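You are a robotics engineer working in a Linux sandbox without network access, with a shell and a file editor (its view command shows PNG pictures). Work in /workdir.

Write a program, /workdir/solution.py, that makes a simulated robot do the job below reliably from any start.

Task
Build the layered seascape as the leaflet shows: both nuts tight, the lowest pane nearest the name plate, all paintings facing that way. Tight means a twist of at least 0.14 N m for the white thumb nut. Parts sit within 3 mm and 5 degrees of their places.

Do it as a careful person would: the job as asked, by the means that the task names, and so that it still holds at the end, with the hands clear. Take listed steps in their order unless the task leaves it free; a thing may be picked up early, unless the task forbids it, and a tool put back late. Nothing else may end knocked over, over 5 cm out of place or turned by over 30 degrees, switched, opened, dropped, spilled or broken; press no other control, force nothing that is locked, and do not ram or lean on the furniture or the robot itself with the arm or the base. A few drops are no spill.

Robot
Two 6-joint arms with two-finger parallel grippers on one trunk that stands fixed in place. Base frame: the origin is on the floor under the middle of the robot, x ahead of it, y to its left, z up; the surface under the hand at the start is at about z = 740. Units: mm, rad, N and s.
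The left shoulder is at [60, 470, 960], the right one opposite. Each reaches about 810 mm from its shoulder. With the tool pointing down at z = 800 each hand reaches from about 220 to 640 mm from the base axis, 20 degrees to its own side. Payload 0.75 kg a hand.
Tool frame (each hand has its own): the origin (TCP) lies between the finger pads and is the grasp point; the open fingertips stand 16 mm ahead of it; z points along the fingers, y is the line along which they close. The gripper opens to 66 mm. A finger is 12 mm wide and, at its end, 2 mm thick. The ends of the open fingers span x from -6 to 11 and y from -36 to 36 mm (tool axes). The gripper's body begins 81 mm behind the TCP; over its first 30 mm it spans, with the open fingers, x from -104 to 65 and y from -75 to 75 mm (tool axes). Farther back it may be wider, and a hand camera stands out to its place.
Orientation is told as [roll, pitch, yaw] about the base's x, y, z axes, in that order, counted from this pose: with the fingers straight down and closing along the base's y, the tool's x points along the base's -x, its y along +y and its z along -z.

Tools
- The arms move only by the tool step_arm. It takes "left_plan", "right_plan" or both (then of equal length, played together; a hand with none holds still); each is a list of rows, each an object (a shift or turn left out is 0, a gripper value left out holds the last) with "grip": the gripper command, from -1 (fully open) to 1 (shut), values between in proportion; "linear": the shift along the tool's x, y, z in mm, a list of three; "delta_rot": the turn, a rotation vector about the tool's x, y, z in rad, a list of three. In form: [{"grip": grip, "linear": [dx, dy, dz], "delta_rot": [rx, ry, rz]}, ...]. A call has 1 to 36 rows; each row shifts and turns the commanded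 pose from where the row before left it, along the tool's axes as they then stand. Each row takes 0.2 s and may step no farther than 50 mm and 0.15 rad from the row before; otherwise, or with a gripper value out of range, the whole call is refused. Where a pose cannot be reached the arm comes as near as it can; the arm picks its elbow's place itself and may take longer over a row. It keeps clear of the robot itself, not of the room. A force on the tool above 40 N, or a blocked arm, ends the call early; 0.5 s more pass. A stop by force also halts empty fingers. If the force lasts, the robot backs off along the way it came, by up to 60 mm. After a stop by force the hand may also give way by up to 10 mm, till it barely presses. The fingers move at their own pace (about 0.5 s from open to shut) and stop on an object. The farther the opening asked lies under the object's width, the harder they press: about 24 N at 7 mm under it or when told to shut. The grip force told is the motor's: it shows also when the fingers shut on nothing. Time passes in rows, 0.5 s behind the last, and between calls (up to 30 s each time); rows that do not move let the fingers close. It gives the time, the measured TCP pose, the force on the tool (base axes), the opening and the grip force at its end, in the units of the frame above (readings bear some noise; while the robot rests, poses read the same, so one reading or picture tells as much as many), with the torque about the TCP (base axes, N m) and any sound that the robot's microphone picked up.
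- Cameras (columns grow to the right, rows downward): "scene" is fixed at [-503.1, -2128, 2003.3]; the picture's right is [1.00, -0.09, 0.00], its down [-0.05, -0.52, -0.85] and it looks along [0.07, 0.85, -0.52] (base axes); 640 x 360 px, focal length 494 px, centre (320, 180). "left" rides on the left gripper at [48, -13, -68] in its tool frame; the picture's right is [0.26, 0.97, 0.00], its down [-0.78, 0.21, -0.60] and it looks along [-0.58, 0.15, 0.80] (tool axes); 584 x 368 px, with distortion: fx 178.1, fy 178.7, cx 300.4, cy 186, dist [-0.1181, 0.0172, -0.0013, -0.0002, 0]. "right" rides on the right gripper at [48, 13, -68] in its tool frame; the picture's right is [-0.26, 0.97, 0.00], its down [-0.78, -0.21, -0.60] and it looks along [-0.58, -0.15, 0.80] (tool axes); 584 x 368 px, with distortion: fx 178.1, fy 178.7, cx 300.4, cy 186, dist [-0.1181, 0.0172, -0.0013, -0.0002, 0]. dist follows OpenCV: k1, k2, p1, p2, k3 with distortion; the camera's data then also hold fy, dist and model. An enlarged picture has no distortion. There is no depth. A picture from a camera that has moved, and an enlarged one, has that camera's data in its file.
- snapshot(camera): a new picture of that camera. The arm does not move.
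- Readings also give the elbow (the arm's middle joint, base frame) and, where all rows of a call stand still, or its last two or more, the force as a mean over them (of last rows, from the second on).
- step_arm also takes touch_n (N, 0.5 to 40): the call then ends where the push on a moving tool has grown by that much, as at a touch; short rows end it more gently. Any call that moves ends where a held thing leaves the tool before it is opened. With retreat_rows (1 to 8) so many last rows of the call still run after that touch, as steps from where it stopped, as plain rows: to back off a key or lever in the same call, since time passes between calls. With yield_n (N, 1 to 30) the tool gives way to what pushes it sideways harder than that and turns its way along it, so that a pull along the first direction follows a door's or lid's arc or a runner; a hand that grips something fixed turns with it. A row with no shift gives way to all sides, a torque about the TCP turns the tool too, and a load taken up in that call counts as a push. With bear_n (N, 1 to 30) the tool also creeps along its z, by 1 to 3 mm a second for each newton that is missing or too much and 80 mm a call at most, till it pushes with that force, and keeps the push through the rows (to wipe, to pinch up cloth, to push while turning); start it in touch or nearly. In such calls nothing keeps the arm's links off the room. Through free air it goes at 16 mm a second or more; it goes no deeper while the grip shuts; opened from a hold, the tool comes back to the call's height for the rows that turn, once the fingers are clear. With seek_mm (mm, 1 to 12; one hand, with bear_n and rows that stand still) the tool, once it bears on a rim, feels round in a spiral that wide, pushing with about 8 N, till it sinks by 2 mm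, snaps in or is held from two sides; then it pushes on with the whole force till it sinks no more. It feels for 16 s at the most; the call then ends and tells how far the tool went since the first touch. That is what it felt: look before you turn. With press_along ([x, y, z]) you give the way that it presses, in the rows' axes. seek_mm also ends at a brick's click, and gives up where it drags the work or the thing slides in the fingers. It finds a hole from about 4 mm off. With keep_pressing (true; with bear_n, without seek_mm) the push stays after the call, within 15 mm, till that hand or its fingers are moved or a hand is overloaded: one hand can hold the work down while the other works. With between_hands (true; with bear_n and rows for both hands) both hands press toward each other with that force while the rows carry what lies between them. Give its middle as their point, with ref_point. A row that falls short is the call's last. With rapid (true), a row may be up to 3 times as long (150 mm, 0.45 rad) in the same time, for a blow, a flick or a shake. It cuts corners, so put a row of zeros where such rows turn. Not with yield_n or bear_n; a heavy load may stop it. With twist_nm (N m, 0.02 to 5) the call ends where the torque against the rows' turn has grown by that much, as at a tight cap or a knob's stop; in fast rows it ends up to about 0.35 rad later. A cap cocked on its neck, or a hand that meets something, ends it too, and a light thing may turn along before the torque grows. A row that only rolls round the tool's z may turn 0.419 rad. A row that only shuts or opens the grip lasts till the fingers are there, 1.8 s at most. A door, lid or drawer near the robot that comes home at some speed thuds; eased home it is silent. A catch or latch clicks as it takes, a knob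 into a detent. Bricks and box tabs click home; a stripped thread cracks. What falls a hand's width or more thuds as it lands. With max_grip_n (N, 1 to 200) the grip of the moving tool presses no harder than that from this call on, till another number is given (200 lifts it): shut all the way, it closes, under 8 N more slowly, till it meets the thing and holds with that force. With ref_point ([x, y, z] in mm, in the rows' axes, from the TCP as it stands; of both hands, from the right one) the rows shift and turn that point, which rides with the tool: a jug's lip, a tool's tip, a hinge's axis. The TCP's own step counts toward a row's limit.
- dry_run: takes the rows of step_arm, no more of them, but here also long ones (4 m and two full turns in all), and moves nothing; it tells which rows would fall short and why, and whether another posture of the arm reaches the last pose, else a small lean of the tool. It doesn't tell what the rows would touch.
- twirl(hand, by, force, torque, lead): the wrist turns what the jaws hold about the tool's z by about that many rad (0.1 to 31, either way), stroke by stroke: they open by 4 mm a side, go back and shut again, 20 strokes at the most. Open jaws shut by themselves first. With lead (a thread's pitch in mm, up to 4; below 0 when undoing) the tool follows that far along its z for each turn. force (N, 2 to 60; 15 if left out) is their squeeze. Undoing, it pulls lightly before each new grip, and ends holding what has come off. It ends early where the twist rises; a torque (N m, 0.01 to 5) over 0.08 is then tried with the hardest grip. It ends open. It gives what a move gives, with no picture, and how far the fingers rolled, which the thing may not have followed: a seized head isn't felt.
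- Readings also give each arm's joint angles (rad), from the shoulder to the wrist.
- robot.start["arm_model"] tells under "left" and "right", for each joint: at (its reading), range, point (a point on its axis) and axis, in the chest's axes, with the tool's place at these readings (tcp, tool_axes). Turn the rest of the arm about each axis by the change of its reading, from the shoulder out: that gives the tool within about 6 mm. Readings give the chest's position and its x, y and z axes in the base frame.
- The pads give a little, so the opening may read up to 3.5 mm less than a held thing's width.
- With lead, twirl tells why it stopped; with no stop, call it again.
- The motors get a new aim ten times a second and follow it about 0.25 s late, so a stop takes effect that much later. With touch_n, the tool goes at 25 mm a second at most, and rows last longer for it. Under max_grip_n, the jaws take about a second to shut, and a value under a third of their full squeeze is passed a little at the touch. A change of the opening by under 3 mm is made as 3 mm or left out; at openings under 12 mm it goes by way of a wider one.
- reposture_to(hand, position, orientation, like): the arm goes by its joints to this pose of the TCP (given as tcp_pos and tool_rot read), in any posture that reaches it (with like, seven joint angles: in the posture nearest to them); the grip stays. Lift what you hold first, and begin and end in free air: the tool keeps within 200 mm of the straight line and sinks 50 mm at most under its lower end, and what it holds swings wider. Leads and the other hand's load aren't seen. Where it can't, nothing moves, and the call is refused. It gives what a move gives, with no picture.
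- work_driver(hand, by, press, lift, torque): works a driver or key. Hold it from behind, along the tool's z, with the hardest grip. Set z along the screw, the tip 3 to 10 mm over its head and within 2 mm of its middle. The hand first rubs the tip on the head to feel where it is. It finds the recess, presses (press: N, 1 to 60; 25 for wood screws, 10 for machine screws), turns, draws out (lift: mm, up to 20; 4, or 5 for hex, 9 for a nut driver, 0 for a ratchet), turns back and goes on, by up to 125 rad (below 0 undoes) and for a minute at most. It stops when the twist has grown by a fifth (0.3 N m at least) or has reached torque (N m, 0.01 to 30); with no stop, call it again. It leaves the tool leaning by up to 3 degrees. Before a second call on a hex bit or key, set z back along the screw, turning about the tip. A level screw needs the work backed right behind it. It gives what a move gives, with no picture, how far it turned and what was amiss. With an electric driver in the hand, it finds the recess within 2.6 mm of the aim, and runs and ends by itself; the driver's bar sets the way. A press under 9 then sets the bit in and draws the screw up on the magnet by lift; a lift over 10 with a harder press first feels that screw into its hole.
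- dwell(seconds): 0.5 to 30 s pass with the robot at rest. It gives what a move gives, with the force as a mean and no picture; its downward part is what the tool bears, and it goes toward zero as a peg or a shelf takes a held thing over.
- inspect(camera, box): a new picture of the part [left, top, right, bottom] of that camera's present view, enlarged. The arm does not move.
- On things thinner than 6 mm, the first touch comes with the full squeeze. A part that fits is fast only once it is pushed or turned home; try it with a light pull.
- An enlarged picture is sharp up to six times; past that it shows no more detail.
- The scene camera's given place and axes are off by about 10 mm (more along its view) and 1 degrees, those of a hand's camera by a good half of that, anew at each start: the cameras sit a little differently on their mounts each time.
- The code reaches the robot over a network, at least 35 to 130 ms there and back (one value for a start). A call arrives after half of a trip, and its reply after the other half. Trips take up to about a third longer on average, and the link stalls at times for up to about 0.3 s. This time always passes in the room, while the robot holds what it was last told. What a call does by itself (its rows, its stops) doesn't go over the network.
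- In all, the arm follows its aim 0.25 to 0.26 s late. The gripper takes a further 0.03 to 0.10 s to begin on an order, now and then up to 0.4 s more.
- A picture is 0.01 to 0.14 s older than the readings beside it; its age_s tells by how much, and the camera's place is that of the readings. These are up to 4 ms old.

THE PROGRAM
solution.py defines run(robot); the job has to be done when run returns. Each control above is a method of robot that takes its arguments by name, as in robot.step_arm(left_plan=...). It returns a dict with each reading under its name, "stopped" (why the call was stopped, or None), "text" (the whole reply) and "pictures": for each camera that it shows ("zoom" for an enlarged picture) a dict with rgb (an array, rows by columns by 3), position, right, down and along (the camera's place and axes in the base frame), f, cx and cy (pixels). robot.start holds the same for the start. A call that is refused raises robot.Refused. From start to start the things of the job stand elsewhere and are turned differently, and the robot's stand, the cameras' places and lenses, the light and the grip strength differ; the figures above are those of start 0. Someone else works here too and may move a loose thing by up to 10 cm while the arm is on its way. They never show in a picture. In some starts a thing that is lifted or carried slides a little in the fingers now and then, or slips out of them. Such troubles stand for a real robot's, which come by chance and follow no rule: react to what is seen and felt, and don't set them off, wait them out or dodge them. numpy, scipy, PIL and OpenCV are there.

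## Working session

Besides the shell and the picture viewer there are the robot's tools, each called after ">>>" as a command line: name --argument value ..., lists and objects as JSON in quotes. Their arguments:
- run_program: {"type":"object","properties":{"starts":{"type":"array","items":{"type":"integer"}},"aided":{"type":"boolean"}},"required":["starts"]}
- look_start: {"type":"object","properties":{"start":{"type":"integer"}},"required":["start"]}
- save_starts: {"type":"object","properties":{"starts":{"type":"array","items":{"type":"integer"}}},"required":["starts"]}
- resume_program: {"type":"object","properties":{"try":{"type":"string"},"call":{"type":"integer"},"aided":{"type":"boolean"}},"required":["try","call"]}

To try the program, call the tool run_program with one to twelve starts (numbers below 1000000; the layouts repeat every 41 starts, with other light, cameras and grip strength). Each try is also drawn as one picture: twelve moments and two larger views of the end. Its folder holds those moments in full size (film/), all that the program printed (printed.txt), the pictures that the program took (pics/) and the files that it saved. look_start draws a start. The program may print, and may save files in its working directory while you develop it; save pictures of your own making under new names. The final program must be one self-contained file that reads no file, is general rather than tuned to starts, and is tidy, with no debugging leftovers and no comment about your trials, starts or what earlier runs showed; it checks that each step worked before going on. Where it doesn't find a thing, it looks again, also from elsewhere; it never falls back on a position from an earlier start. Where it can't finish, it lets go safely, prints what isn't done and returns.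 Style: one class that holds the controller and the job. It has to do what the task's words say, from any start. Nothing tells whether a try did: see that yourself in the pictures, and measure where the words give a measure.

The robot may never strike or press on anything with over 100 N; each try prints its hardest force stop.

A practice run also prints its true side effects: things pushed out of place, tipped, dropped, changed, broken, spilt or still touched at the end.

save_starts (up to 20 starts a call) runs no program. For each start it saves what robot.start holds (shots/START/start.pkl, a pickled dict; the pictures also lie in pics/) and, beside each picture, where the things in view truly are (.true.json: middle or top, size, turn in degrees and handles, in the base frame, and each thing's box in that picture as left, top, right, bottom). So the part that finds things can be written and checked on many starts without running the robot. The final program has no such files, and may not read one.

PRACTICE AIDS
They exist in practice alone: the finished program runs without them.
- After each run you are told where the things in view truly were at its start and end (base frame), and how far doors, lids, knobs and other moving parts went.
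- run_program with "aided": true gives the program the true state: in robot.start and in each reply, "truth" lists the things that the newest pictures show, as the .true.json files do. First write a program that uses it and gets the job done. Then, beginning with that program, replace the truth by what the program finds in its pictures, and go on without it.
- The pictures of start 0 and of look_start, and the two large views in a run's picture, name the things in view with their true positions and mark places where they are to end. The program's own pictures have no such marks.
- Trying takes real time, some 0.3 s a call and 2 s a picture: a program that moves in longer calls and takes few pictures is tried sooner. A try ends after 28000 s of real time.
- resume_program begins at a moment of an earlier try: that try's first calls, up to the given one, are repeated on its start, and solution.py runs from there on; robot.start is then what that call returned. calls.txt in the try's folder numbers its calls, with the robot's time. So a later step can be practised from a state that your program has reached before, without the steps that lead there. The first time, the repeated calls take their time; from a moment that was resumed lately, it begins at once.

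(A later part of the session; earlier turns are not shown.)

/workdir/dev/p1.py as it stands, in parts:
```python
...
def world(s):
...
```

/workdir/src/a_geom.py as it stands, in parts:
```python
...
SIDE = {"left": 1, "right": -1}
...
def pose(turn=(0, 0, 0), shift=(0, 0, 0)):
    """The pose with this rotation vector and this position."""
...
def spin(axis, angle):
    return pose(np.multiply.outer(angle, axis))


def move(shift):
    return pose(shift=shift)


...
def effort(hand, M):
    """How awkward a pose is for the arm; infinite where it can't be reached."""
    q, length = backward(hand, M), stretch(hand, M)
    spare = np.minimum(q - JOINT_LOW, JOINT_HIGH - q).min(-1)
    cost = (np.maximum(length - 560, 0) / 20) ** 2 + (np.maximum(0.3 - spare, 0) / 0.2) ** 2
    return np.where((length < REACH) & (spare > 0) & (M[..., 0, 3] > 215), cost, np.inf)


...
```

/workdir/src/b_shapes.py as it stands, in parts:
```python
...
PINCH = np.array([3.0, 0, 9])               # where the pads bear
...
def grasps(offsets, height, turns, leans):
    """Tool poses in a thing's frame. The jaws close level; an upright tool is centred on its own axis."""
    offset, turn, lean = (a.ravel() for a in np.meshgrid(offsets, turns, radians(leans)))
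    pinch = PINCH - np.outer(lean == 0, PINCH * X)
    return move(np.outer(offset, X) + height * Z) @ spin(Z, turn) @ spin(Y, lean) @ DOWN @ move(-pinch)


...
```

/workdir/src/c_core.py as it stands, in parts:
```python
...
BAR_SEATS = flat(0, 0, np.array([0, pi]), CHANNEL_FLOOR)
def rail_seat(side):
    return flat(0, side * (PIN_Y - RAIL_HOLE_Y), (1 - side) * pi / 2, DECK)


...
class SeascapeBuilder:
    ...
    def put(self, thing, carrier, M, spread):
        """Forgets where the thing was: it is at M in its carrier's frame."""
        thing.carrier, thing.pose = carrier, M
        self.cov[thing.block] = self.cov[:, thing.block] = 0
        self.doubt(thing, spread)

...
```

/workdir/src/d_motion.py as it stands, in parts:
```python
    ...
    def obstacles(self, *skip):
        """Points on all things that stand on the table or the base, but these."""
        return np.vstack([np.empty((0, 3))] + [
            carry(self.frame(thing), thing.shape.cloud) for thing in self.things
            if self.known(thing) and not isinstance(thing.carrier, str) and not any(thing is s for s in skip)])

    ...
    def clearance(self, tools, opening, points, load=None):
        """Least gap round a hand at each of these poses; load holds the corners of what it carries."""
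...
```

```bash
cd /workdir; cat src/d_motion.py src/e_find.py
```

```text
    # ------------------------------------------------------------ motion

    def lag(self, hand, q, way):
        """How far the aim must lead each joint, against its weight and its friction."""
        weight = weight_torques(hand, q)
        friction = JOINT_FRICTION + 0.00155 * abs(weight) * [0, 1, 0, 0, 0, 0]
        return weight * JOINT_GIVE + way * friction + self.arms[hand].trim[(way > 0).astype(int), range(6)]

    def drive(self, hand, path, pace=1.0, free=True, grip=None):
        """Moves through these joint readings. In free air, learns from where the arm comes to rest."""
        arm = self.arms[hand]
        start = q = arm.q
        aims = [arm.aim]
        for target in path:
            way = np.where(abs(target - q) > 0.0007, np.sign(target - q), arm.way)
            if (way != arm.way)[1:3].any():
                aims.append(q + self.lag(hand, q, way))
            aims.append(target + self.lag(hand, target, way))
            q, arm.way = target, way
        rows = []
        for a, b in itertools.pairwise(aims):
            poses = forward(hand, np.linspace(a, b, 9))
            steps = twist(inv(poses[:-1]) @ poses[1:])
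            size = max(norm(steps[:, :3], axis=1).max() / 0.14, norm(steps[:, 3:], axis=1).max() / 46) * 8
            poses = forward(hand, np.linspace(a, b, int(size / pace) + 2))
            rows += [{"delta_rot": step[:3].tolist(), "linear": step[3:].tolist()}
                     for step in twist(inv(poses[:-1]) @ poses[1:])]
        if grip is not None:
            rows[0]["grip"] = grip
        if abs(q - start).max() > 0.03:
            rows.append({})
        arm.aim = aims[-1]
        for first in range(0, len(rows), 36):
            reply = self.call("step_arm", **{hand + "_plan": rows[first:first + 36]})
            if reply["stopped"]:
                arm.aim, arm.way = arm.q + self.lag(hand, arm.q, 0 * q), 0 * q
                return False
        if free:
            miss = q - arm.q
            excess = miss - np.clip(miss, -0.008, 0.008)
            same_way = np.array([arm.way <= 0, arm.way > 0])
            arm.trim += excess + np.where(same_way, 0.4, 0.1) * (miss - excess)
        return True

    def glide(self, hand, poses, **options):
        """Moves the tool through these poses, straight from each to the next."""
        path = np.vstack([line(a, b) for a, b in itertools.pairwise([self.tool(hand), *poses])])
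        return self.drive(hand, self.joints(hand, path), **options)

    def settle(self, hand, goal, tolerance, tries=5):
        """Moves a short way in free air, and corrects till the tool is this near the goal sideways."""
        for _ in range(tries):
            if not self.glide(hand, [goal], pace=0.6):
                return False
            miss = twist(inv(goal) @ self.tool(hand))
            shift = goal[:3, :3] @ miss[3:]
            if norm(shift * [1, 1, 0.4]) + 40 * norm(miss[:3]) < tolerance + 0.15:
                break
        return True

    def obstacles(self, *skip):
        """Points on all things that stand on the table or the base, but these."""
        return np.vstack([np.empty((0, 3))] + [
            carry(self.frame(thing), thing.shape.cloud) for thing in self.things
            if self.known(thing) and not isinstance(thing.carrier, str) and not any(thing is s for s in skip)])

    def around(self, hand):
        """Points on everything that this hand must not touch on its way."""
        other = self.arms[OTHER[hand]]
        load = [] if other.held is None else [carry(other.held.pose, other.held.shape.cloud)]
        return np.vstack([self.obstacles(), carry(self.tool(OTHER[hand]), np.vstack([HAND_CLOUD] + load))])

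    def ground(self, points):
        """Height of the felt or the table under these points; far from the board, of what may stand there."""
        if not self.known(self.board):
            return FLOOR + 130 + 0 * points[..., 0]
        beyond = (abs(carry(inv(self.frame(self.board)), points)[..., :2]) - [275, 380]).max(-1)
        return np.where(beyond < 0, FLOOR, TABLE + np.clip(beyond - 60, 0, 60))

    def clearance(self, tools, opening, points, load=None):
        """Least gap round a hand at each of these poses; load holds the corners of what it carries."""
        solids = hand_solids(opening) + ([] if load is None else [load])
        corners = carry(tools, np.vstack(solids))
        gaps = (corners[..., 2] - self.ground(corners)).min(1) + 5
        hulls = [planes_of(corners).astype(np.float32) for corners in solids]
        for number, tool in enumerate(tools):
            local = carry(inv(tool), points).astype(np.float32)
            local = local[(abs(local[:, :2]) < 160).all(1) & (local[:, 2] < 170)]
            for planes in hulls:
                gaps[number] = (planes[:, :3] @ local.T + planes[:, 3:]).max(0).min(initial=gaps[number])
        return gaps

    def travel(self, hand, goal, grip=None):
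        """Goes to a pose in free air, over whatever is in the way."""
        held = self.arms[hand].held
        load = None if held is None else carry(held.pose, held.shape.corners)
        opening = self.opening(hand) if grip is None else max(self.opening(hand), 33 * (1 - grip))
        start, points, best = self.tool(hand), self.around(hand), (-np.inf, None)
        for rise in (None, 0, 25, 50, 80, 110, 150, 200):
            if rise is None:
                path = self.joints(hand, np.array([goal]))
            else:
                top = max(start[2, 3], goal[2, 3]) + rise
                up, down = (within_reach(hand, move((top - M[2, 3]) * Z) @ M) for M in (start, goal))
                path = self.joints(hand, np.vstack([line(start, up, 60), [down], line(down, goal, 60)]))
            dense = np.vstack([np.linspace(a, b, 2 + int(abs(b - a).max() / 0.04))
                               for a, b in itertools.pairwise([self.arms[hand].q, *path])])
            gaps = self.clearance(self.tool(hand, dense), opening, points, load)
            moved = np.r_[0, np.cumsum(norm(np.diff(self.tool(hand, dense)[:, :3, 3], axis=0), axis=1))]
            wanted = np.minimum(18, np.minimum(gaps[0] + 0.1 * moved, gaps[-1] + 0.1 * (moved[-1] - moved)) - 2)
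            if (gaps - wanted).min() > best[0]:
                best = (gaps - wanted).min(), path
            if best[0] >= 0:
                break
        return self.drive(hand, best[1], pace=1.0 if held is None else 0.6, grip=grip)

    def withdraw(self, hand):
        """Takes the hand out of the other one's way."""
        rest = flat(300, 330 * SIDE[hand], 0, 1000) @ DOWN
        if norm(self.tool(hand)[:3, 3] - rest[:3, 3]) > 30:
            self.travel(hand, rest)

    def grip(self, hand, opening):
        """Sets the opening; 0 is the full squeeze."""
        self.call("step_arm", **{hand + "_plan": [{"grip": grip_for(opening)}]})

    def lookout(self, target, distance, toward, hands):
        """A hand and a pose from which its camera sees this point clear of the fingers, looking about that way."""
        leans = radians([[x, y, 0] for x in range(-60, 61, 12) for y in range(-60, 61, 12) if np.hypot(x, y) < 65])
        turns = (pose(leans)[:, None] @ spin(Z, np.arange(12) * pi / 6) @ DOWN).reshape(-1, 4, 4)
        turns, ranges = np.tile(turns, (3, 1, 1)), np.repeat([1, 1.3, 1.7], len(turns))
        rays = carry(turns, CLEAR_RAY)
        eyes = target - distance * ranges[:, None] * rays
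        blocked = np.zeros(len(eyes), bool)
        for thing in filter(self.known, self.things):
            back = inv(self.frame(thing))
            blocked |= hidden(thing.shape.outer, carry(back, target), carry(back, eyes)) & ~hidden(
                thing.shape.outer, carry(back, target), carry(back, target - rays))
        options = []
        for hand in hands:
            arm = self.arms[hand]
            busy = self.arms[OTHER[hand]].held is not None
            points = self.around(hand) if busy else self.obstacles()
            tools = move(eyes - carry(turns, arm.wide.mount[:3, 3])) @ turns
            cost = (effort(hand, tools) + 0.4 * norm(backward(hand, tools) - arm.q, axis=1) + 3 * ranges
                    + 6 * norm(rays - toward / norm(toward), axis=1) + np.where(blocked, np.inf, 0))
            for batch in np.argsort(cost)[:600].reshape(-1, 20):
                free = batch[np.isfinite(cost[batch]) & (self.clearance(tools[batch], 66, points) > 20 + 15 * busy)]
                if len(free):
                    options.append((cost[free[0]], hand, tools[free[0]]))
                    break
        return min(options, key=lambda option: option[0])[1:] if options else None

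    def view_from(self, target, distance, toward=-Z, points=None):
        """Takes the camera of an empty hand to where it sees this point, and gives its picture."""
        found = self.lookout(target, distance, toward, [hand for hand in SIDE if self.arms[hand].held is None])
        if found is None:
            return None
        hand, tool = found
        self.make_room(hand, tool)
        self.travel(hand, tool, grip=-1)
        return self.photograph(hand, points)

    def make_room(self, hand, tool):
        """Withdraws the other hand, if it is idle and near this one's way."""
        other = self.tool(OTHER[hand])[:3, 3]
        near = min(SIDE[hand] * (M[1, 3] - other[1]) for M in (tool, self.tool(hand))) < 300
        if near and self.arms[OTHER[hand]].held is None:
            self.withdraw(OTHER[hand])

    # ------------------------------------------------------------ finding things

    def top_view(self, views, height):
        """Log colours of the plane at this height as seen from above, and where they are known."""
        points = np.dstack([GRID, np.full(GRID.shape[:2], height)])
        layers, weights = [], []
        for view in views:
            camera, lens = self.camera(view), self.lens(view)
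            local = carry(inv(camera), points)
            coarse = local[1::3, 1::3]
            shown = in_sight(view, coarse.reshape(-1, 3), lens, self.blockers(view, None))
            shown = cv2.resize(shown.reshape(coarse.shape[:2]).astype(np.uint8), GRID.shape[1::-1])
            feather = np.clip(cv2.distanceTransform(shown, cv2.DIST_L2, 3) / 6 - 0.3, 0, 1)
            steep = (camera[2, 3] - height) / norm(local, axis=2)
            weights.append(feather * steep ** 8 * (steep > 0.4))
            layers.append(np.log(sample(view.image, project(view, local, lens)) + 10))
        layers, weights = np.array(layers), np.array(weights)[..., None]
        total = weights.sum(0) + 1e-9
        rough = (layers * weights).sum(0) / total
        for layer, weight in zip(layers, weights[..., 0]):
            if (weight > 0.05).any():
                layer -= np.median((layer - rough)[weight > 0.05], axis=0)
        return (layers * weights).sum(0) / total, total[..., 0] > 1e-4

    def match(self, thing, views, poses, shift, yaw):
        """Takes the thing to be at whichever of these poses the pictures bear out best, if any."""
        thing.pose, best = None, (0, None)
        for M in poses:
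            fits = [self.sight(view, thing.shape, lambda _: M, self.blockers(view, thing), resting(M, shift, yaw))
                    for view in views]
            fits = [fit for fit in fits if fit is not None and fit.size >= thing.least_size]
            support, size = sum(fit.share * fit.size for fit in fits), sum(fit.size for fit in fits)
            if support > (thing.least_share + 0.1) * size and support - 0.6 * size > best[0]:
                best = support - 0.6 * size, M
        if best[1] is None:
            return False
        self.put(thing, None, best[1], resting(best[1], 1.5 * shift, yaw))
        return any([self.see(view, thing) for view in views])

    def survey(self):
        """Pictures of the whole table from high up, in postures that also tell the arms' errors."""
        views = []
        for hand, side in SIDE.items():
            self.withdraw(hand)
        for hand, side in SIDE.items():
            for x, y, z, yaw, ahead, out in SURVEY:
                lean = radians([out * side, -ahead, 0])
                self.travel(hand, pose(lean, (x, y * side, z)) @ spin(Z, radians(yaw * side)) @ DOWN, grip=-1)
                views.append(self.photograph(hand))
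            self.withdraw(hand)
        for view in views[::2]:
            self.see_fingers(view)
        return views

    def find_base(self, views):
        """Finds the base, but for a half turn."""
        spots = []
        for view in views:
            logs, known = self.top_view([view], FLOOR + DECK)
            spots += [(*spot, view) for spot in patches(np.clip(warmth(logs), 0, 1), known, (165, 165), 22,
                                                        radians(np.arange(0, 90, 15)), 1)]
        spots.sort(key=lambda spot: -spot[0])
        for _, x, y, yaw, view in spots:
            if self.match(self.base, [view], flat(x, y, yaw + np.array([0, pi / 2])), 8, 0.12):
                if sum(bool(self.see(spot[-1], self.base)) for spot in spots if spot[-1] is not view) >= 2:
                    return True
        self.base.pose = None
        return False

    def find_name_plate(self):
        """Turns the base's frame so that the name plate is toward its -x."""
        y, z = np.meshgrid(np.linspace(-1, 1, 15), np.linspace(5, 11, 4))
        patch = np.stack([np.full(y.size, -92), y.ravel(), z.ravel()], 1)
        for turn in sorted((0, pi), key=lambda turn: -np.cos(yaw_of(self.base.pose) + turn)) * 2:
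            face = self.base.pose @ spin(Z, turn)
            view = self.view_from(carry(face, (-92, 0, 12)), 170, face[:3, 0] - Z)
            if view is None or not self.see(view, self.base, resting(self.base.pose, 2, 0.01)):
                continue
            tones = []
            for points in (patch * [1, 26, 1], patch * [1, 25, 1] + 62 * np.outer(np.sign(y), Y)):
                local = carry(inv(self.camera(view)) @ self.base.pose @ spin(Z, turn), points)
                local = local[in_sight(view, local, self.lens(view), self.blockers(view, None))]
                if len(local) > 15:
                    colours = sample(view.image, project(view, local, self.lens(view))[None])
                    tones.append(np.median(warmth(np.log(colours + 10))))
            if len(tones) == 2 and tones[1] > 0.25 and not 0.45 < tones[0] / tones[1] < 0.7:
                half = spin(Z, turn + pi * (tones[0] > 0.6 * tones[1]))
                self.base.pose = self.base.pose @ half
                self.cov[self.base.block] = adjoint(half) @ self.cov[self.base.block]
                self.cov[:, self.base.block] = self.cov[:, self.base.block] @ adjoint(half).T
                return
        raise RuntimeError("the name plate can't be seen")

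    def find_board(self, views):
        logs, known = self.top_view(views, FLOOR + 4)
        M = find_board(warmth(logs), known)
        self.put(self.board, None, M, resting(M, 4, 0.015))
        self.put(self.leaflet, self.board, LEAFLET_ON_BOARD, 0)
        for pane, (x, y) in zip(self.panes, HOLDERS):
            self.put(pane, self.board, flat(x, y, -pi / 2, 0), IN_HOLDER)
        return sum(bool(self.see(view, self.board)) for view in views) >= 3

    def spots(self, thing, views):
        """Where on the table the pictures show something like this thing."""
        logs, known = self.top_view(views, FLOOR + 12)
        local = carry(inv(self.frame(self.board)), np.dstack([GRID, 0 * GRID[..., 0]]))
        size = np.ptp(thing.shape.corners, axis=0)[:2] - 4
        yaws = radians([0, 45] if thing.name == "nut" else np.arange(0, 180, 6))
        known &= (local[..., 0] > -305) & (abs(local[..., 1]) < np.where(local[..., 0] < 50, 480, 405))
        return [spot[1:] for spot in patches(thing.feature(logs), known, size, 3 + size[1] / 3.5, yaws, 3)
                if spot[0] > 0.25]

    def examine(self, thing, x, y, yaw):
        """Looks at a spot from near by; true if the thing lies there, in any way."""
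        corners = thing.shape.corners
        middle, length = corners.mean(0), np.ptp(corners, axis=0).max()
        spot = np.array([x, y, FLOOR])
        view = self.view_from(spot + 12 * Z, 170 + length / 4, points=spot + box(-1, 1, -1, 1, 0, 0) * (35 + length / 4))
        heights = {min(self.ground(spot + offset), FLOOR) for offset in box(-6, 6, -6, 6, 0, 0)}
        poses = []
        for roll, height in itertools.product(range(4), heights):
            rest = spin(X, roll * pi / 2) @ move(-middle)
            rest = move(-carry(rest, corners)[:, 2].min() * Z) @ rest
            turns = (0, pi) if thing.name != "nut" else np.arange(12) * pi / 6 if roll == 1 else (0,)
            poses += [flat(x, y, yaw + turn, height) @ rest for turn in turns]
        return view is not None and self.match(thing, [view], poses, 5, 0.1)

    def locate(self, thing, views=None):
        """Searches for a thing: in the given pictures or round its last place, then all over the table."""
        if views is None:
            place = self.frame(thing)[:3, 3] * [1, 1, 0] + FLOOR * Z
            thing.pose = None
            views = [self.view_from(place, 270, way - 2.5 * Z) for way in (X, Y, -Y, -X)]
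            views = [view for view in views if view is not None]
        for _ in range(3):
            if thing is self.base:
                if self.find_base(views):
                    return
            elif views and any(self.examine(thing, *spot) for spot in self.spots(thing, views)):
                return
            thing.pose = None
            views = self.survey()
        raise RuntimeError(f"the {thing.name} can't be found")
```

```bash
cd /workdir; cat src/f_plan.py dev/p1.py dev/rec.py dev/env.py mk.sh
```

```text
    # ------------------------------------------------------------ planning

    def efforts(self, hand, thing, poses):
        """How awkward each grasp of the thing is at each of these poses."""
        tools = poses[:, None] @ thing.grasps
        tilt = np.arccos(np.clip(-tools[..., 2, 2], -1, 1))
        offset = norm(carry(thing.grasps, PINCH)[:, :2], axis=1)
        cost = (np.maximum(effort(hand, tools), effort(hand, move(HOVER * Z) @ tools)) + (tilt / 0.8) ** 2
                + 20 * abs(tools[..., 2, 1]) - 0.5 * tools[..., 2, 0] + (offset / 30) ** 2)
        return np.where(tilt < 1.05, cost, np.inf)

    def plan(self, thing, goals, extra=0, skip=()):
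        """The best hand, grasp and goal to take the thing to one of these poses in one go, if any."""
        start = self.frame(thing)
        hands = list(SIDE)
        cost = np.array([self.efforts(hand, thing, start[None]) + self.efforts(hand, thing, goals) + extra
                         for hand in hands])
        here, there = self.obstacles(), self.obstacles(thing, *skip)
        opening, lifts = thing.width + SPREAD, move(np.outer([0, 15, HOVER], Z))
        gaps, best = {}, None
        for k in np.argsort(cost, axis=None)[:4000]:
            side, goal, grasp = np.unravel_index(k, cost.shape)
            if cost.flat[k] >= (np.inf if best is None else best.cost):
                break
            G = thing.grasps[grasp]
            if grasp not in gaps:
                gaps[grasp] = self.clearance(lifts @ start @ G, opening, here).min()
            if gaps[grasp] > 1.5:
                gap = min(gaps[grasp], self.clearance(move(10 * Z) @ lifts @ goals[goal] @ G, opening, there).min())
                total = cost.flat[k] + 0.6 * max(7 - gap, 0)
                if gap > 1.5 and (best is None or total < best.cost):
                    best = Record(hand=hands[side], grasp=G, goal=goal, cost=total)
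        return best

    def onward(self, thing, poses, goals, extra=0):
        """For each pose, the least effort of taking the thing from there to one of the goals."""
        return np.min([(self.efforts(hand, thing, poses) + (self.efforts(hand, thing, goals) + extra).min(0)).min(1)
                       for hand in SIDE], axis=0)

    def free_places(self, thing, avoid=np.empty((0, 3))):
        """Poses on the felt where the thing can stand, and how much room it has at each."""
        x, y, yaw = (a.ravel() for a in np.meshgrid(np.arange(-250, 50, 40), np.arange(-340, 341, 40),
                                                    np.arange(12) * pi / 6))
        local = flat(x, y, yaw, 0)
        local = local[(abs(carry(local, thing.shape.corners)[..., :2]) < [268, 372]).all((1, 2))]
        poses = self.frame(self.board) @ local
        outline = carry(poses, np.unique(cloud(thing.shape.corners, 12) * [1, 1, 0], axis=0))[..., :2]
        room = KDTree(np.vstack([self.obstacles(thing), avoid])[:, :2]).query(outline)[0].min(1)
        return poses[room > 20], room[room > 20]

    def home(self):
        """Where the base should stand for the hands to reach its studs and slots from above."""
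        now, board = self.base.pose, self.frame(self.board)
        turned = abs(wrap(yaw_of(now) - yaw_of(board))) > 0.35
        x, y = (a.ravel() for a in np.meshgrid(np.arange(-150 if turned else -178, -65, 15), np.arange(-75, 76, 15)))
        poses = np.vstack([[now], board @ flat(x, y, 0, 0)])
        cost = 1.5 * (np.arange(len(poses)) > 0) + norm(poses[:, :2, 3] - now[:2, 3], axis=1) / 100
        for nut, side in zip(self.nuts, (1, -1)):
            studs = poses @ move(nut_seat(side)[:3, 3] + 10 * Z)
            cost += 2 * np.min([(self.efforts(hand, nut, studs) + upright_only(nut)).min(1) for hand in SIDE], axis=0)
        for number, pane in enumerate(self.panes):
            if pane.carrier is not self.base:
                cost += 0.5 * np.minimum(self.onward(pane, poses @ pane_seat(number), self.frame(pane)[None]), 60)
        return poses[np.argmin(cost)]
# offline planner check on all layouts
exec(open('/workdir/dev/env.py').read())
def world(s):
    d=pickle.load(open(f'/workdir/shots/{s}/start.pkl','rb')); B=SeascapeBuilder(Record(start=d)); T={}
    for c in ('scene','left','right'):
        for t in json.load(open(f'/workdir/shots/{s}/pics/000_{c}.true.json'))['things']: T[(t['name'],tuple(t['centre']))]=t
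    T=list(T.values()); get=lambda n:[t for t in T if t['name']==n]
    P=lambda t,dy=90:flat(*t['centre'][:2],radians(t['yaw']+dy),t['foot_top_z'][0])
    M=P(get('sand pane')[0])@move([200,275,0]); B.put(B.board,None,M,0); B.put(B.leaflet,B.board,LEAFLET_ON_BOARD,0)
    for p,(x,y) in zip(B.panes,HOLDERS): B.put(p,B.board,flat(x,y,-pi/2,0),0)
    B.put(B.base,None,P(get('seascape base')[0]),0); B.put(B.bar,None,P(get('light bar')[0]),0)
    for r,t in zip(B.rails,get('notched rail')): B.put(r,None,P(t,-90),0)
    for r,t in zip(B.nuts,get('white thumb nut')): B.put(r,None,P(t),0)
    if B.nuts[1].pose is None: B.put(B.nuts[1],None,flat(648,-262,0),0)
    if s==38: B.nuts[[n.pose[1,3]>300 for n in B.nuts].index(True)].pose=flat(386,379,pi,750.3)@spin(X,pi/2)@move(-9*Z)
    return B
def desc(p,B,t):
    if p is None: return 'NONE'
    return f"{p.hand[0]}{p.cost:.0f}/{degrees(np.arccos(-p.grasp[2,2])):.0f}"
def go(B,t,seats,extra=0):
    out=''
    for k in range(3):
        goals=B.base.pose@seats; p=B.plan(t,goals,extra)
        if p is not None and (p.cost<9 or k): B.put(t,B.base,seats[p.goal],0); return out+desc(p,B,t),p.goal
        poses,room=B.free_places(t); q=B.plan(t,poses,(B.onward(t,poses,goals,extra)+(30/room)**2)[:,None])
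        out+=f"[{desc(p,B,t)}>{desc(q,B,t)}]"
        if q is None: break
        B.put(t,None,poses[q.goal],0)
    B.put(t,B.base,seats[0],0); return out+'FAIL',0
if __name__=='__main__':
  for s in map(int,sys.argv[1:]):
    t0=time.time(); B=world(s); o=[go(B,B.bar,BAR_SEATS)[0]]
    sides=[1,-1]
    for r in B.rails:
        d,g=go(B,r,np.array([rail_seat(x) for x in sides])); sides.pop(g); o.append(d)
    H=B.home(); o.append(f"home{(H-B.base.pose)[:2,3].round()}"); B.base.pose=H; sides=[1,-1]
    for r in B.nuts:
        d,g=go(B,r,np.array([nut_seat(x)@spin(Z,a) for x in sides for a in np.arange(12)*pi/6]),upright_only(r)); sides.pop(g//12); o.append(d)
    for k,p in enumerate(B.panes):
        q=B.plan(p,H@pane_seat(k)[None]); o.append(desc(q,B,p)); B.put(p,B.base,pane_seat(k),0)
    print(s,' '.join(o),f'{time.time()-t0:.0f}s',flush=True)


import pickle, time, traceback
np.set_printoptions(suppress=True,linewidth=190,precision=2)
def pp(M):
    t=twist(M); return f"({t[3]:.1f},{t[4]:.1f},{t[5]:.1f}|{degrees(t[0]):.1f},{degrees(t[1]):.1f},{degrees(t[2]):.1f})"
class Rec:
    def __init__(s,r):
        s.r=r; s.start=r.start; s.Refused=r.Refused; s.log=[('start',{},s.slim(r.start))]; s.n=0; s.f=open('log.txt','w')
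    def slim(s,r): return {**r,'pictures':{c:{k:v for k,v in p.items() if k!='rgb'} for c,p in (r.get('pictures') or {}).items()}}
    def __getattr__(s,name):
        def f(**k):
            r=getattr(s.r,name)(**k); s.n+=1; s.log.append((name,k,s.slim(r)))
            if r.get('stopped'): s.say('STOPPED',name,r['stopped'])
            for l in r['text'].split('\n'):
                if l and not l.startswith(('t:','left_','right_','chest','left joints','right joints')) and name not in('snapshot','inspect'): s.say('  TEXT',l[:200])
            return r
        return f
    def say(s,*a): print(s.n,*a,file=s.f,flush=True)
    def save(s): pickle.dump(s.log,open('log.pkl','wb'))
import glob,pickle,time,json,sys,os
exec(''.join(open(f).read() for f in sorted(glob.glob('/workdir/src/[a-y]_*.py'))))
np.set_printoptions(suppress=True,linewidth=190,precision=2)
def overlay(view,items,scale=1.5,blockers=()):
    im=cv2.resize(view.image.clip(0,255).astype(np.uint8),None,fx=scale,fy=scale,interpolation=cv2.INTER_CUBIC)
    for it in items:
        shape,M,lens=it[:3]; e=visible_edges(view,shape,M,lens,it[3] if len(it)>3 else blockers)
        if e is None: continue
        for a in (e.pixels+.5)*scale-.5: cv2.circle(im,tuple(int(round(v*4)) for v in a),3,(255,0,255),-1,cv2.LINE_AA,2)
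    return im
def sheet(ims,name='/tmp/m.png',cols=2):
    h=max(i.shape[0] for i in ims);w=max(i.shape[1] for i in ims)
    ims=[np.pad(i,((0,h-i.shape[0]),(0,w-i.shape[1]),(0,0))) for i in ims]; ims+=[ims[0]*0]*(-len(ims)%cols)
    cv2.imwrite(name,np.vstack([np.hstack(ims[i:i+cols]) for i in range(0,len(ims),cols)])[...,::-1])
def label(im,t): cv2.putText(im,str(t),(4,16),0,.5,(255,0,0),1,cv2.LINE_AA); return im
def pp(M):
    t=twist(M); return f"({t[3]:.1f},{t[4]:.1f},{t[5]:.1f}|{degrees(t[0]):.1f},{degrees(t[1]):.1f},{degrees(t[2]):.1f})"
def load(d):
    d='/workdir/runs/'+d; L=pickle.load(open(d+'/log.pkl','rb')); F=sorted(glob.glob(d+'/pics/*.png'),key=lambda f:int(f.split('/')[-1].split('_')[0]))
    for n,(name,k,r) in enumerate(L):
        for c,p in r['pictures'].items():
            f=next((f for f in F if f.endswith(c+'.png')),None)
            if f: F.remove(f); p['rgb']=cv2.imread(f)[...,::-1]
    return L
def truths(L):
    T={}
    for n,k,r in L:
        for t in r.get('truth') or []: T[(t['name'],tuple(t['centre']))]=t
    return list(T.values())
def views_of(L):
    B=SeascapeBuilder(Record(start=L[0][2])); V=[]
    for n,(name,k,r) in enumerate(L):
        if 'left_tcp_pos' in r:
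            B.reply=r
            for h,a in B.arms.items(): a.q=backward(h,reading_pose(r,h))
        for c,p in r['pictures'].items():
            if c!='scene' and k.get('camera')!='scene': v=B.view_of(k.get('camera',c),p); v.n=n; V.append(v)
    return B,V
#!/bin/sh
cd /workdir; cat src/[a-y]_*.py dev/rec.py dev/$1.py > solution.py; python3 -c "import solution" && wc -l solution.py
```

```bash
cd /workdir; cat tab.py | head -30; python3 tab.py 2>/dev/null | head -60; cat dev/x3.py; ls runs; ls shots | head -80 | tr '\n' ' '
```

```text
import json,pickle,glob,sys
for s in range(41):
    try: d=pickle.load(open(f'shots/{s}/start.pkl','rb'))
    except: continue
    T={}
    for c in ('scene','left','right'):
        for t in json.load(open(f'shots/{s}/pics/000_{c}.true.json'))['things']:
            T[(t['name'],tuple(t['centre']))]=t
    out=[]
    for k in sorted(T):
        t=T[k]
        n=t['name']
        if n in('seascape base','light bar','notched rail','white thumb nut','sand pane','sunset pane','hill pane','surf pane'):
            out.append(f"{n.split()[-1] if 'pane' not in n else n[:4]}({t['centre'][0]:.0f},{t['centre'][1]:.0f},{t['centre'][2]:.0f}|{t['yaw']:.0f})")
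    print(s,' '.join(out))
0 hill(630,-265,805|-90) bar(388,13,758|10) rail(544,-144,763|91) rail(545,169,763|90) sand(405,-245,775|-90) base(535,30,778|-90) suns(652,325,811|-90) surf(390,305,781|-90) nut(422,285,759|-178) nut(466,-101,759|167)
1 hill(634,-270,805|-89) bar(390,34,758|7) rail(523,177,763|-110) rail(547,-115,763|-89) sand(409,-253,775|-89) base(535,24,778|-89) suns(648,320,811|-89) surf(386,297,781|-89) nut(340,254,759|17) nut(467,-219,759|-22)
2 hill(573,-252,805|-90) bar(327,42,758|0) rail(487,182,763|90) rail(488,-97,763|-90) sand(348,-233,775|-90) base(477,42,778|-90) suns(594,338,811|-90) surf(332,317,781|-90) nut(284,162,759|100) nut(469,320,759|-176)
3 hill(572,-263,805|-90) bar(298,-63,758|6) rail(484,171,763|90) rail(486,-108,763|-90) sand(347,-244,775|-90) base(475,31,778|-90) suns(591,327,811|-90) surf(329,306,781|-90) nut(346,-72,759|39) nut(351,220,759|-175)
4 hill(621,-271,805|-91) bar(370,65,758|-152) rail(539,-113,763|-91) rail(544,165,763|89) sand(396,-247,775|-91) base(531,26,778|-91) suns(654,319,811|-91) surf(391,304,781|-91) nut(420,204,759|76) nut(459,-198,759|127)
5 hill(635,-281,805|-89) bar(376,-80,758|-164) rail(478,180,763|85) rail(548,-126,763|-89) sand(410,-264,775|-89) base(535,13,778|-89) suns(648,310,811|-89) surf(386,285,781|-89) nut(343,210,759|65) nut(706,-221,759|-53)
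6 hill(624,-257,805|-86) bar(327,125,758|-168) rail(486,-116,763|-74) rail(507,170,763|94) sand(398,-253,775|-86) base(507,31,778|-86) suns(603,333,811|-86) surf(343,294,781|-86) nut(308,258,759|-45) nut(347,-164,759|-152)
7 hill(627,-266,805|-89) bar(388,6,758|-175) rail(535,167,763|91) rail(540,-112,763|-89) sand(402,-250,775|-89) base(527,27,778|-89) suns(639,324,811|-89) surf(377,300,781|-89) nut(331,280,759|159) nut(338,-171,759|-34)
8 hill(580,-315,805|-90) bar(336,-68,758|-177) rail(299,290,763|175) rail(495,-159,763|-90) sand(355,-295,775|-90) base(485,-20,778|-90) suns(603,275,811|-90) surf(340,255,781|-90) nut(375,277,759|30) nut(430,-261,759|27)
9 hill(592,-153,805|-88) bar(337,133,758|2) rail(491,278,763|92) rail(502,0,763|-88) sand(367,-141,775|-88) base(487,139,778|-88) suns(593,438,811|-88) surf(332,408,781|-88) nut(289,80,759|-85) nut(358,14,759|51)
10 hill(621,-277,805|-91) bar(351,5,758|-172) rail(538,-120,763|-91) rail(542,158,763|89) sand(396,-254,775|-91) base(530,19,778|-91) suns(652,312,811|-91) surf(389,296,781|-91) nut(434,206,759|-133)
11 hill(578,-312,805|-89) bar(330,-19,758|1) rail(489,122,763|91) rail(492,-157,763|-89) sand(353,-294,775|-89) base(480,-18,778|-89) suns(595,279,811|-89) surf(333,256,781|-89) nut(294,-168,759|-113) nut(389,334,759|-65)
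12 hill(630,-265,805|-90) bar(385,30,758|0) rail(459,-184,763|-166) rail(523,194,763|-104) sand(405,-245,775|-90) base(535,30,778|-90) suns(652,325,811|-90) surf(390,305,781|-90) nut(345,288,759|-107) nut(364,-219,759|-116)
13 hill(616,-284,805|-90) bar(371,12,758|0) rail(531,-128,763|-90) rail(531,151,763|90) sand(391,-264,775|-90) base(521,11,778|-90) suns(639,306,811|-90) surf(377,287,781|-90) nut(360,180,759|64) nut(492,226,759|147)
14 hill(618,-270,805|-90) bar(354,41,758|167) rail(533,165,763|90) rail(537,-215,763|-2) sand(393,-250,775|-90) base(523,25,778|-90) suns(640,320,811|-90) surf(377,300,781|-90) nut(372,148,759|-7) nut(409,204,759|140)
15 hill(630,-262,805|-89) bar(361,-61,758|-169) rail(540,171,763|91) rail(543,-107,763|-89) sand(405,-245,775|-89) base(532,32,778|-89) suns(646,328,811|-89) surf(383,305,781|-89) nut(415,205,759|-178) nut(438,-195,759|-32)
16 hill(597,-333,805|-88) bar(342,-47,758|2) rail(497,98,763|92) rail(507,-180,763|-88) sand(371,-321,775|-88) base(492,-42,778|-88) suns(599,257,811|-88) surf(337,228,781|-88) nut(386,254,759|-42) nut(505,-230,759|91)
17 hill(563,-167,805|-86) bar(304,75,758|4) rail(441,-57,763|88) rail(448,260,763|94) sand(338,-164,775|-86) base(448,120,778|-86) suns(544,423,811|-86) surf(284,384,781|-86) nut(414,307,759|-129) nut(517,-129,759|-38)
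18 hill(569,-319,805|-91) bar(304,-105,758|-3) rail(443,-177,763|92) rail(495,117,763|89) sand(344,-294,775|-91) base(508,-47,778|-177) suns(606,270,811|-91) surf(343,256,781|-91) nut(380,-279,759|-171) nut(388,326,759|110)
19 hill(580,-315,805|-90) bar(313,-47,758|4) rail(495,-159,763|-90) rail(495,119,763|90) sand(355,-295,775|-90) base(485,-20,778|-90) suns(603,275,811|-90) surf(340,255,781|-90) nut(417,356,759|-9)
20 hill(566,-116,805|-90) bar(328,205,758|172) rail(483,41,763|-90) rail(485,319,763|90) sand(342,-94,775|-90) base(474,180,778|-90) suns(594,474,811|-90) surf(331,456,781|-90) nut(285,53,759|-82) nut(326,89,759|-125)
21 hill(575,-331,805|-90) bar(310,88,758|14) rail(492,103,763|90) rail(496,-187,763|-76) sand(350,-310,775|-90) base(481,-36,778|-90) suns(600,259,811|-90) surf(337,240,781|-90) nut(297,-282,759|-56) nut(377,316,759|124)
22 hill(587,-262,805|-88) bar(352,-14,758|4) rail(490,169,763|92) rail(498,-109,763|-88) sand(362,-249,775|-88) base(484,30,778|-88) suns(593,328,811|-88) surf(331,301,781|-88) nut(313,141,759|-162) nut(407,-164,759|-111)
23 hill(585,-242,805|-89) bar(333,48,758|1) rail(370,205,763|100) rail(497,-88,763|-89) sand(360,-227,775|-89) base(502,53,778|-96) suns(594,349,811|-89) surf(332,323,781|-89) nut(311,-163,759|100) nut(389,319,759|-93)
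24 hill(630,-265,805|-90) bar(434,278,758|-10) rail(514,-133,763|85) rail(545,169,763|90) sand(405,-245,775|-90) base(433,40,778|90) suns(653,325,811|-90) surf(390,305,781|-90) nut(421,167,759|-38) nut(564,-221,759|149)
25 hill(578,-276,805|-90) bar(335,83,758|171) rail(493,-120,763|-90) rail(494,158,763|90) sand(353,-256,775|-90) base(483,19,778|-90) suns(601,314,811|-90) surf(339,294,781|-90) nut(293,-59,759|-101) nut(361,-146,759|-128)
26 hill(627,-273,805|-90) bar(344,-61,758|-2) rail(538,161,763|90) rail(540,-118,763|-90) sand(402,-255,775|-90) base(529,21,778|-90) suns(644,317,811|-90) surf(382,295,781|-90) nut(416,177,759|-94) nut(430,-193,759|27)
27 hill(578,-312,805|-89) bar(329,-19,758|1) rail(488,122,763|91) rail(491,-157,763|-89) sand(353,-294,775|-89) base(479,-18,778|-89) suns(594,279,811|-89) surf(331,256,781|-89) nut(359,333,759|-98)
28 hill(554,-160,805|-87) bar(277,155,758|-175) rail(452,289,763|109) rail(462,-9,763|-87) sand(329,-151,775|-87) base(445,130,778|-87) suns(549,430,811|-87) surf(287,398,781|-87) nut(303,17,759|60) nut(394,-119,759|-136)
29 hill(580,-315,805|-90) bar(330,-57,758|-4) rail(495,-159,763|-90) rail(495,119,763|90) sand(355,-295,775|-90) base(485,-20,778|-90) suns(602,275,811|-90) surf(340,255,781|-90) nut(437,-255,759|-5) nut(456,372,749|35)
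30 hill(530,-315,805|-90) bar(307,-62,758|-173) rail(445,-159,763|-90) rail(445,119,763|90) sand(305,-295,775|-90) base(435,-20,778|-90) suns(552,275,811|-90) surf(290,255,781|-90) nut(271,172,759|-92) nut(401,322,759|-5)
31 hill(558,-262,805|-87) bar(300,22,758|3) rail(453,168,763|93) rail(622,-293,763|-13) sand(332,-252,775|-87) base(450,29,778|-87) suns(554,329,811|-87) surf(293,297,781|-87) nut(288,136,759|-158) nut(323,-163,759|15)
32 hill(639,-327,805|-89) bar(405,-62,758|-1) rail(547,106,763|91) rail(551,-172,763|-89) sand(413,-310,775|-89) base(539,-33,778|-89) suns(652,264,811|-89) surf(390,240,781|-89) nut(543,341,759|24) nut(598,-289,759|10)
33 hill(578,-318,805|-90) bar(331,-25,758|0) rail(490,116,763|90) rail(492,-163,763|-90) sand(353,-300,775|-90) base(481,-24,778|-90) suns(596,272,811|-90) surf(334,250,781|-90) nut(288,-135,759|156) nut(294,270,759|30)
34 hill(576,-271,805|-90) bar(329,22,758|0) rail(427,-147,763|84) rail(488,162,763|90) sand(351,-253,775|-90) base(479,23,778|-90) suns(594,319,811|-90) surf(332,297,781|-90) nut(453,212,759|172) nut(531,-237,759|8)
35 hill(628,-282,805|-90) bar(376,3,758|-152) rail(470,-183,763|1) rail(546,153,763|90) sand(404,-261,775|-90) base(535,14,778|-90) suns(654,308,811|-90) surf(392,289,781|-90) nut(367,122,759|162) nut(554,-224,759|-30)
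36 hill(625,-253,805|-90) bar(344,32,758|-177) rail(541,181,763|90) rail(552,-131,763|-86) sand(400,-233,775|-90) base(530,42,778|-90) suns(648,337,811|-90) surf(386,317,781|-90) nut(367,-129,759|0) nut(443,273,759|-108)
37 hill(627,-264,805|-90) bar(352,-178,758|-4) rail(543,-108,763|-90) rail(545,170,763|90) sand(402,-243,775|-90) base(474,34,778|-11) suns(654,326,811|-90) surf(391,307,781|-90) nut(349,178,759|-165) nut(455,-188,759|96)
38 hill(575,-325,805|-90) bar(317,-26,758|-27) rail(487,109,763|90) rail(489,-170,763|-90) sand(349,-306,775|-90) base(478,-31,778|-90) suns(594,265,811|-90) surf(332,244,781|-90) nut(324,-139,759|-155) nut(386,379,750|3)
39 hill(631,-270,805|-90) bar(407,-1,758|3) rail(423,228,763|-2) rail(475,-208,763|-2) sand(406,-251,775|-90) base(535,25,778|-90) suns(651,320,811|-90) surf(388,299,781|-90) nut(525,308,759|37) nut(573,-222,759|75)
def run(robot):
    r=Rec(robot); B=SeascapeBuilder(r); out=[]
    try:
        import os; r.say(os.getcwd(), os.path.exists('/workdir/NOTES.md'), os.cpu_count())
        V=B.survey(); r.say(B.find_base(V),B.find_board(V))
        for yaw,op in ((0,66),(90,66),(90,10),(180,66),(-90,66)):
            T=flat(340,-130,radians(yaw),930)@DOWN
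            B.travel('right',T,grip=grip_for(op))
            v=B.view_from(T[:3,3]+90*Z,300,np.array([0,-1,-.05]),hands=['left']) if 0 else None
            C=pose(radians([-75,0,0]),(340,130,1030))@spin(Z,pi/2)@DOWN
            B.travel('left',C)
            v=B.photograph('left',carry(B.tool('right'),box(-110,110,-100,100,-240,20)))
            v.image=v.image.astype(np.uint8); out.append((v,inv(B.camera(v))@B.tool('right'),B.lens(v),op))
    except Exception: traceback.print_exc()
    finally: r.save(); pickle.dump(out,open('out.pkl','wb'))
002_start1
004_start0
005_start0
006_start0
007_start0
008_start0
008_start19
008_start30
009_start0
010_start0
010_start19
011_start24
012_start0
012_start12
012_start18
012_start20
012_start24
012_start29
012_start31
012_start37
012_start38
012_start5
013_start19
013_start38
014_start0
0 1 10 11 12 13 14 15 16 17 18 19 2 20 21 22 23 24 25 26 27 28 29 3 30 31 32 33 34 35 36 37 38 39 4 5 6 7 8 9 
```

View /workdir/start0/pics/000_scene.png

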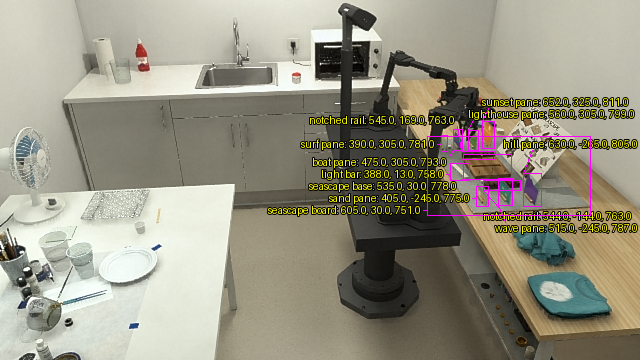

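```bash
cd /workdir; cat > dev/p2.py <<'E'
# best clearance of any grasp for each nut
import sys
exec(open('/workdir/dev/p1.py').read().split("if __name__")[0])
for s in map(int,sys.argv[1:]):
    B=world(s)
    B.put(B.bar,B.base,BAR_SEATS[0],0)
    for r,x in zip(B.rails,(1,-1)): B.put(r,B.base,rail_seat(x),0)
    for n in B.nuts:
        out=[]
        for h,tilts in ((11,[0]),(14,[0]),(14,[-12,12])):
            G=grasps(0,h,np.arange(36)*pi/18,np.arange(-56,57,4))
            G=np.vstack([G@move(PINCH)@spin(X,radians(t))@move(-PINCH) for t in tilts])
            T=n.pose@G; best=(-99,)
            pts=B.obstacles(n); pts=pts[norm(pts-n.pose[:3,3],axis=1)<260]
            for hand in SIDE:
                ok=np.flatnonzero(np.isfinite(effort(hand,T)))
                if not len(ok): continue
                g=B.clearance(T[ok],32,pts); k=g.argmax()
                best=max(best,(round(g[k],1),hand[0],round(degrees(np.arccos(-T[ok[k],2,2]))),int((g>3).sum())))
            out.append(best)
            if best[0]>7: break
        if len(out)>1 or out[0][3]<30: print(s,n.pose[:2,3].round(),[tuple(float(x) if isinstance(x,np.floating) else x for x in o) for o in out],flush=True)
E
(python3 dev/p2.py $(seq 0 19) > /tmp/a.txt &  python3 dev/p2.py $(seq 20 39) > /tmp/b.txt; wait); cat /tmp/a.txt /tmp/b.txt
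```

```text
0 [422. 285.] [(5.4, 'l', 4, 2), (6.0, 'l', 4, 3), (7.8, 'l', 13, 7)]
2 [469. 320.] [(-2.0, 'l', 0, 0), (1.0, 'l', 0, 0), (-4.3, 'l', 12, 0)]
5 [ 706. -221.] [(-11.8, 'r', 56, 0), (-10.0, 'r', 32, 0), (-9.8, 'r', 30, 0)]
8 [375. 277.] [(8.5, 'l', 4, 2)]
23 [389. 319.] [(6.9, 'l', 12, 6), (6.4, 'l', 12, 9), (7.3, 'l', 17, 6)]
24 [ 564. -221.] [(6.4, 'r', 8, 6), (7.6, 'r', 4, 9)]/workdir/dev/p2.py:19: RuntimeWarning: invalid value encountered in arccos
  best=max(best,(round(g[k],1),hand[0],round(degrees(np.arccos(-T[ok[k],2,2]))),int((g>3).sum())))
Traceback (most recent call last):
  File "/workdir/dev/p2.py", line 19, in <module>
    best=max(best,(round(g[k],1),hand[0],round(degrees(np.arccos(-T[ok[k],2,2]))),int((g>3).sum())))
                                         ~~~~~^^^^^^^^^^^^^^^^^^^^^^^^^^^^^^^^^^^
ValueError: cannot convert float NaN to integer
/workdir/dev/p2.py:19: RuntimeWarning: invalid value encountered in arccos
  best=max(best,(round(g[k],1),hand[0],round(degrees(np.arccos(-T[ok[k],2,2]))),int((g>3).sum())))
Traceback (most recent call last):
  File "/workdir/dev/p2.py", line 19, in <module>
    best=max(best,(round(g[k],1),hand[0],round(degrees(np.arccos(-T[ok[k],2,2]))),int((g>3).sum())))
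                                         ~~~~~^^^^^^^^^^^^^^^^^^^^^^^^^^^^^^^^^^^
ValueError: cannot convert float NaN to integer
```

```bash
cd /workdir; sed -i 's/np.arccos(-T\[ok\[k\],2,2\])/np.arccos(min(1,-T[ok[k],2,2]))/' dev/p2.py
(python3 dev/p2.py $(seq 9 21) > /tmp/a.txt &  python3 dev/p2.py $(seq 25 39) > /tmp/b.txt; wait); cat /tmp/a.txt /tmp/b.txt
```

```text
10 [ 648. -262.] [(-5.3, 'r', 44, 0), (-5.6, 'r', 52, 0), (-5.1, 'r', 57, 0)]
13 [492. 226.] [(3.5, 'l', 40, 2), (5.7, 'l', 8, 5), (7.1, 'l', 12, 26)]
16 [386. 254.] [(6.8, 'l', 8, 5), (7.2, 'l', 8, 11)]
17 [ 517. -129.] [(5.4, 'r', 24, 5), (6.6, 'r', 24, 13), (7.2, 'r', 27, 10)]
19 [ 648. -262.] [(-3.6, 'r', 16, 0), (-1.5, 'r', 16, 0), (-1.6, 'r', 20, 0)]
27 [ 648. -262.] [(-3.3, 'r', 16, 0), (-2.5, 'r', 16, 0), (-3.2, 'r', 20, 0)]
30 [401. 322.] [(7.0, 'l', 56, 31), (7.7, 'l', 56, 38)]
32 [ 598. -289.] [(7.8, 'r', 24, 5)]
34 [ 531. -237.] [(6.0, 'r', 20, 6), (7.0, 'r', 20, 13), (6.5, 'r', 23, 5)]
35 [ 554. -224.] [(6.5, 'r', 0, 4), (7.2, 'r', 4, 4)]
36 [443. 273.] [(7.5, 'l', 16, 10)]
38 [386. 370.] [(-19.4, 'l', 34, 0), (-19.4, 'l', 34, 0), (-18.5, 'l', 33, 0)]
39 [ 573. -222.] [(6.3, 'r', 12, 8), (7.0, 'r', 4, 15), (7.6, 'r', 17, 20)]
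39 [525. 308.] [(-2.0, 'l', 0, 0), (1.0, 'l', 0, 0), (-3.7, 'l', 13, 0)]
```

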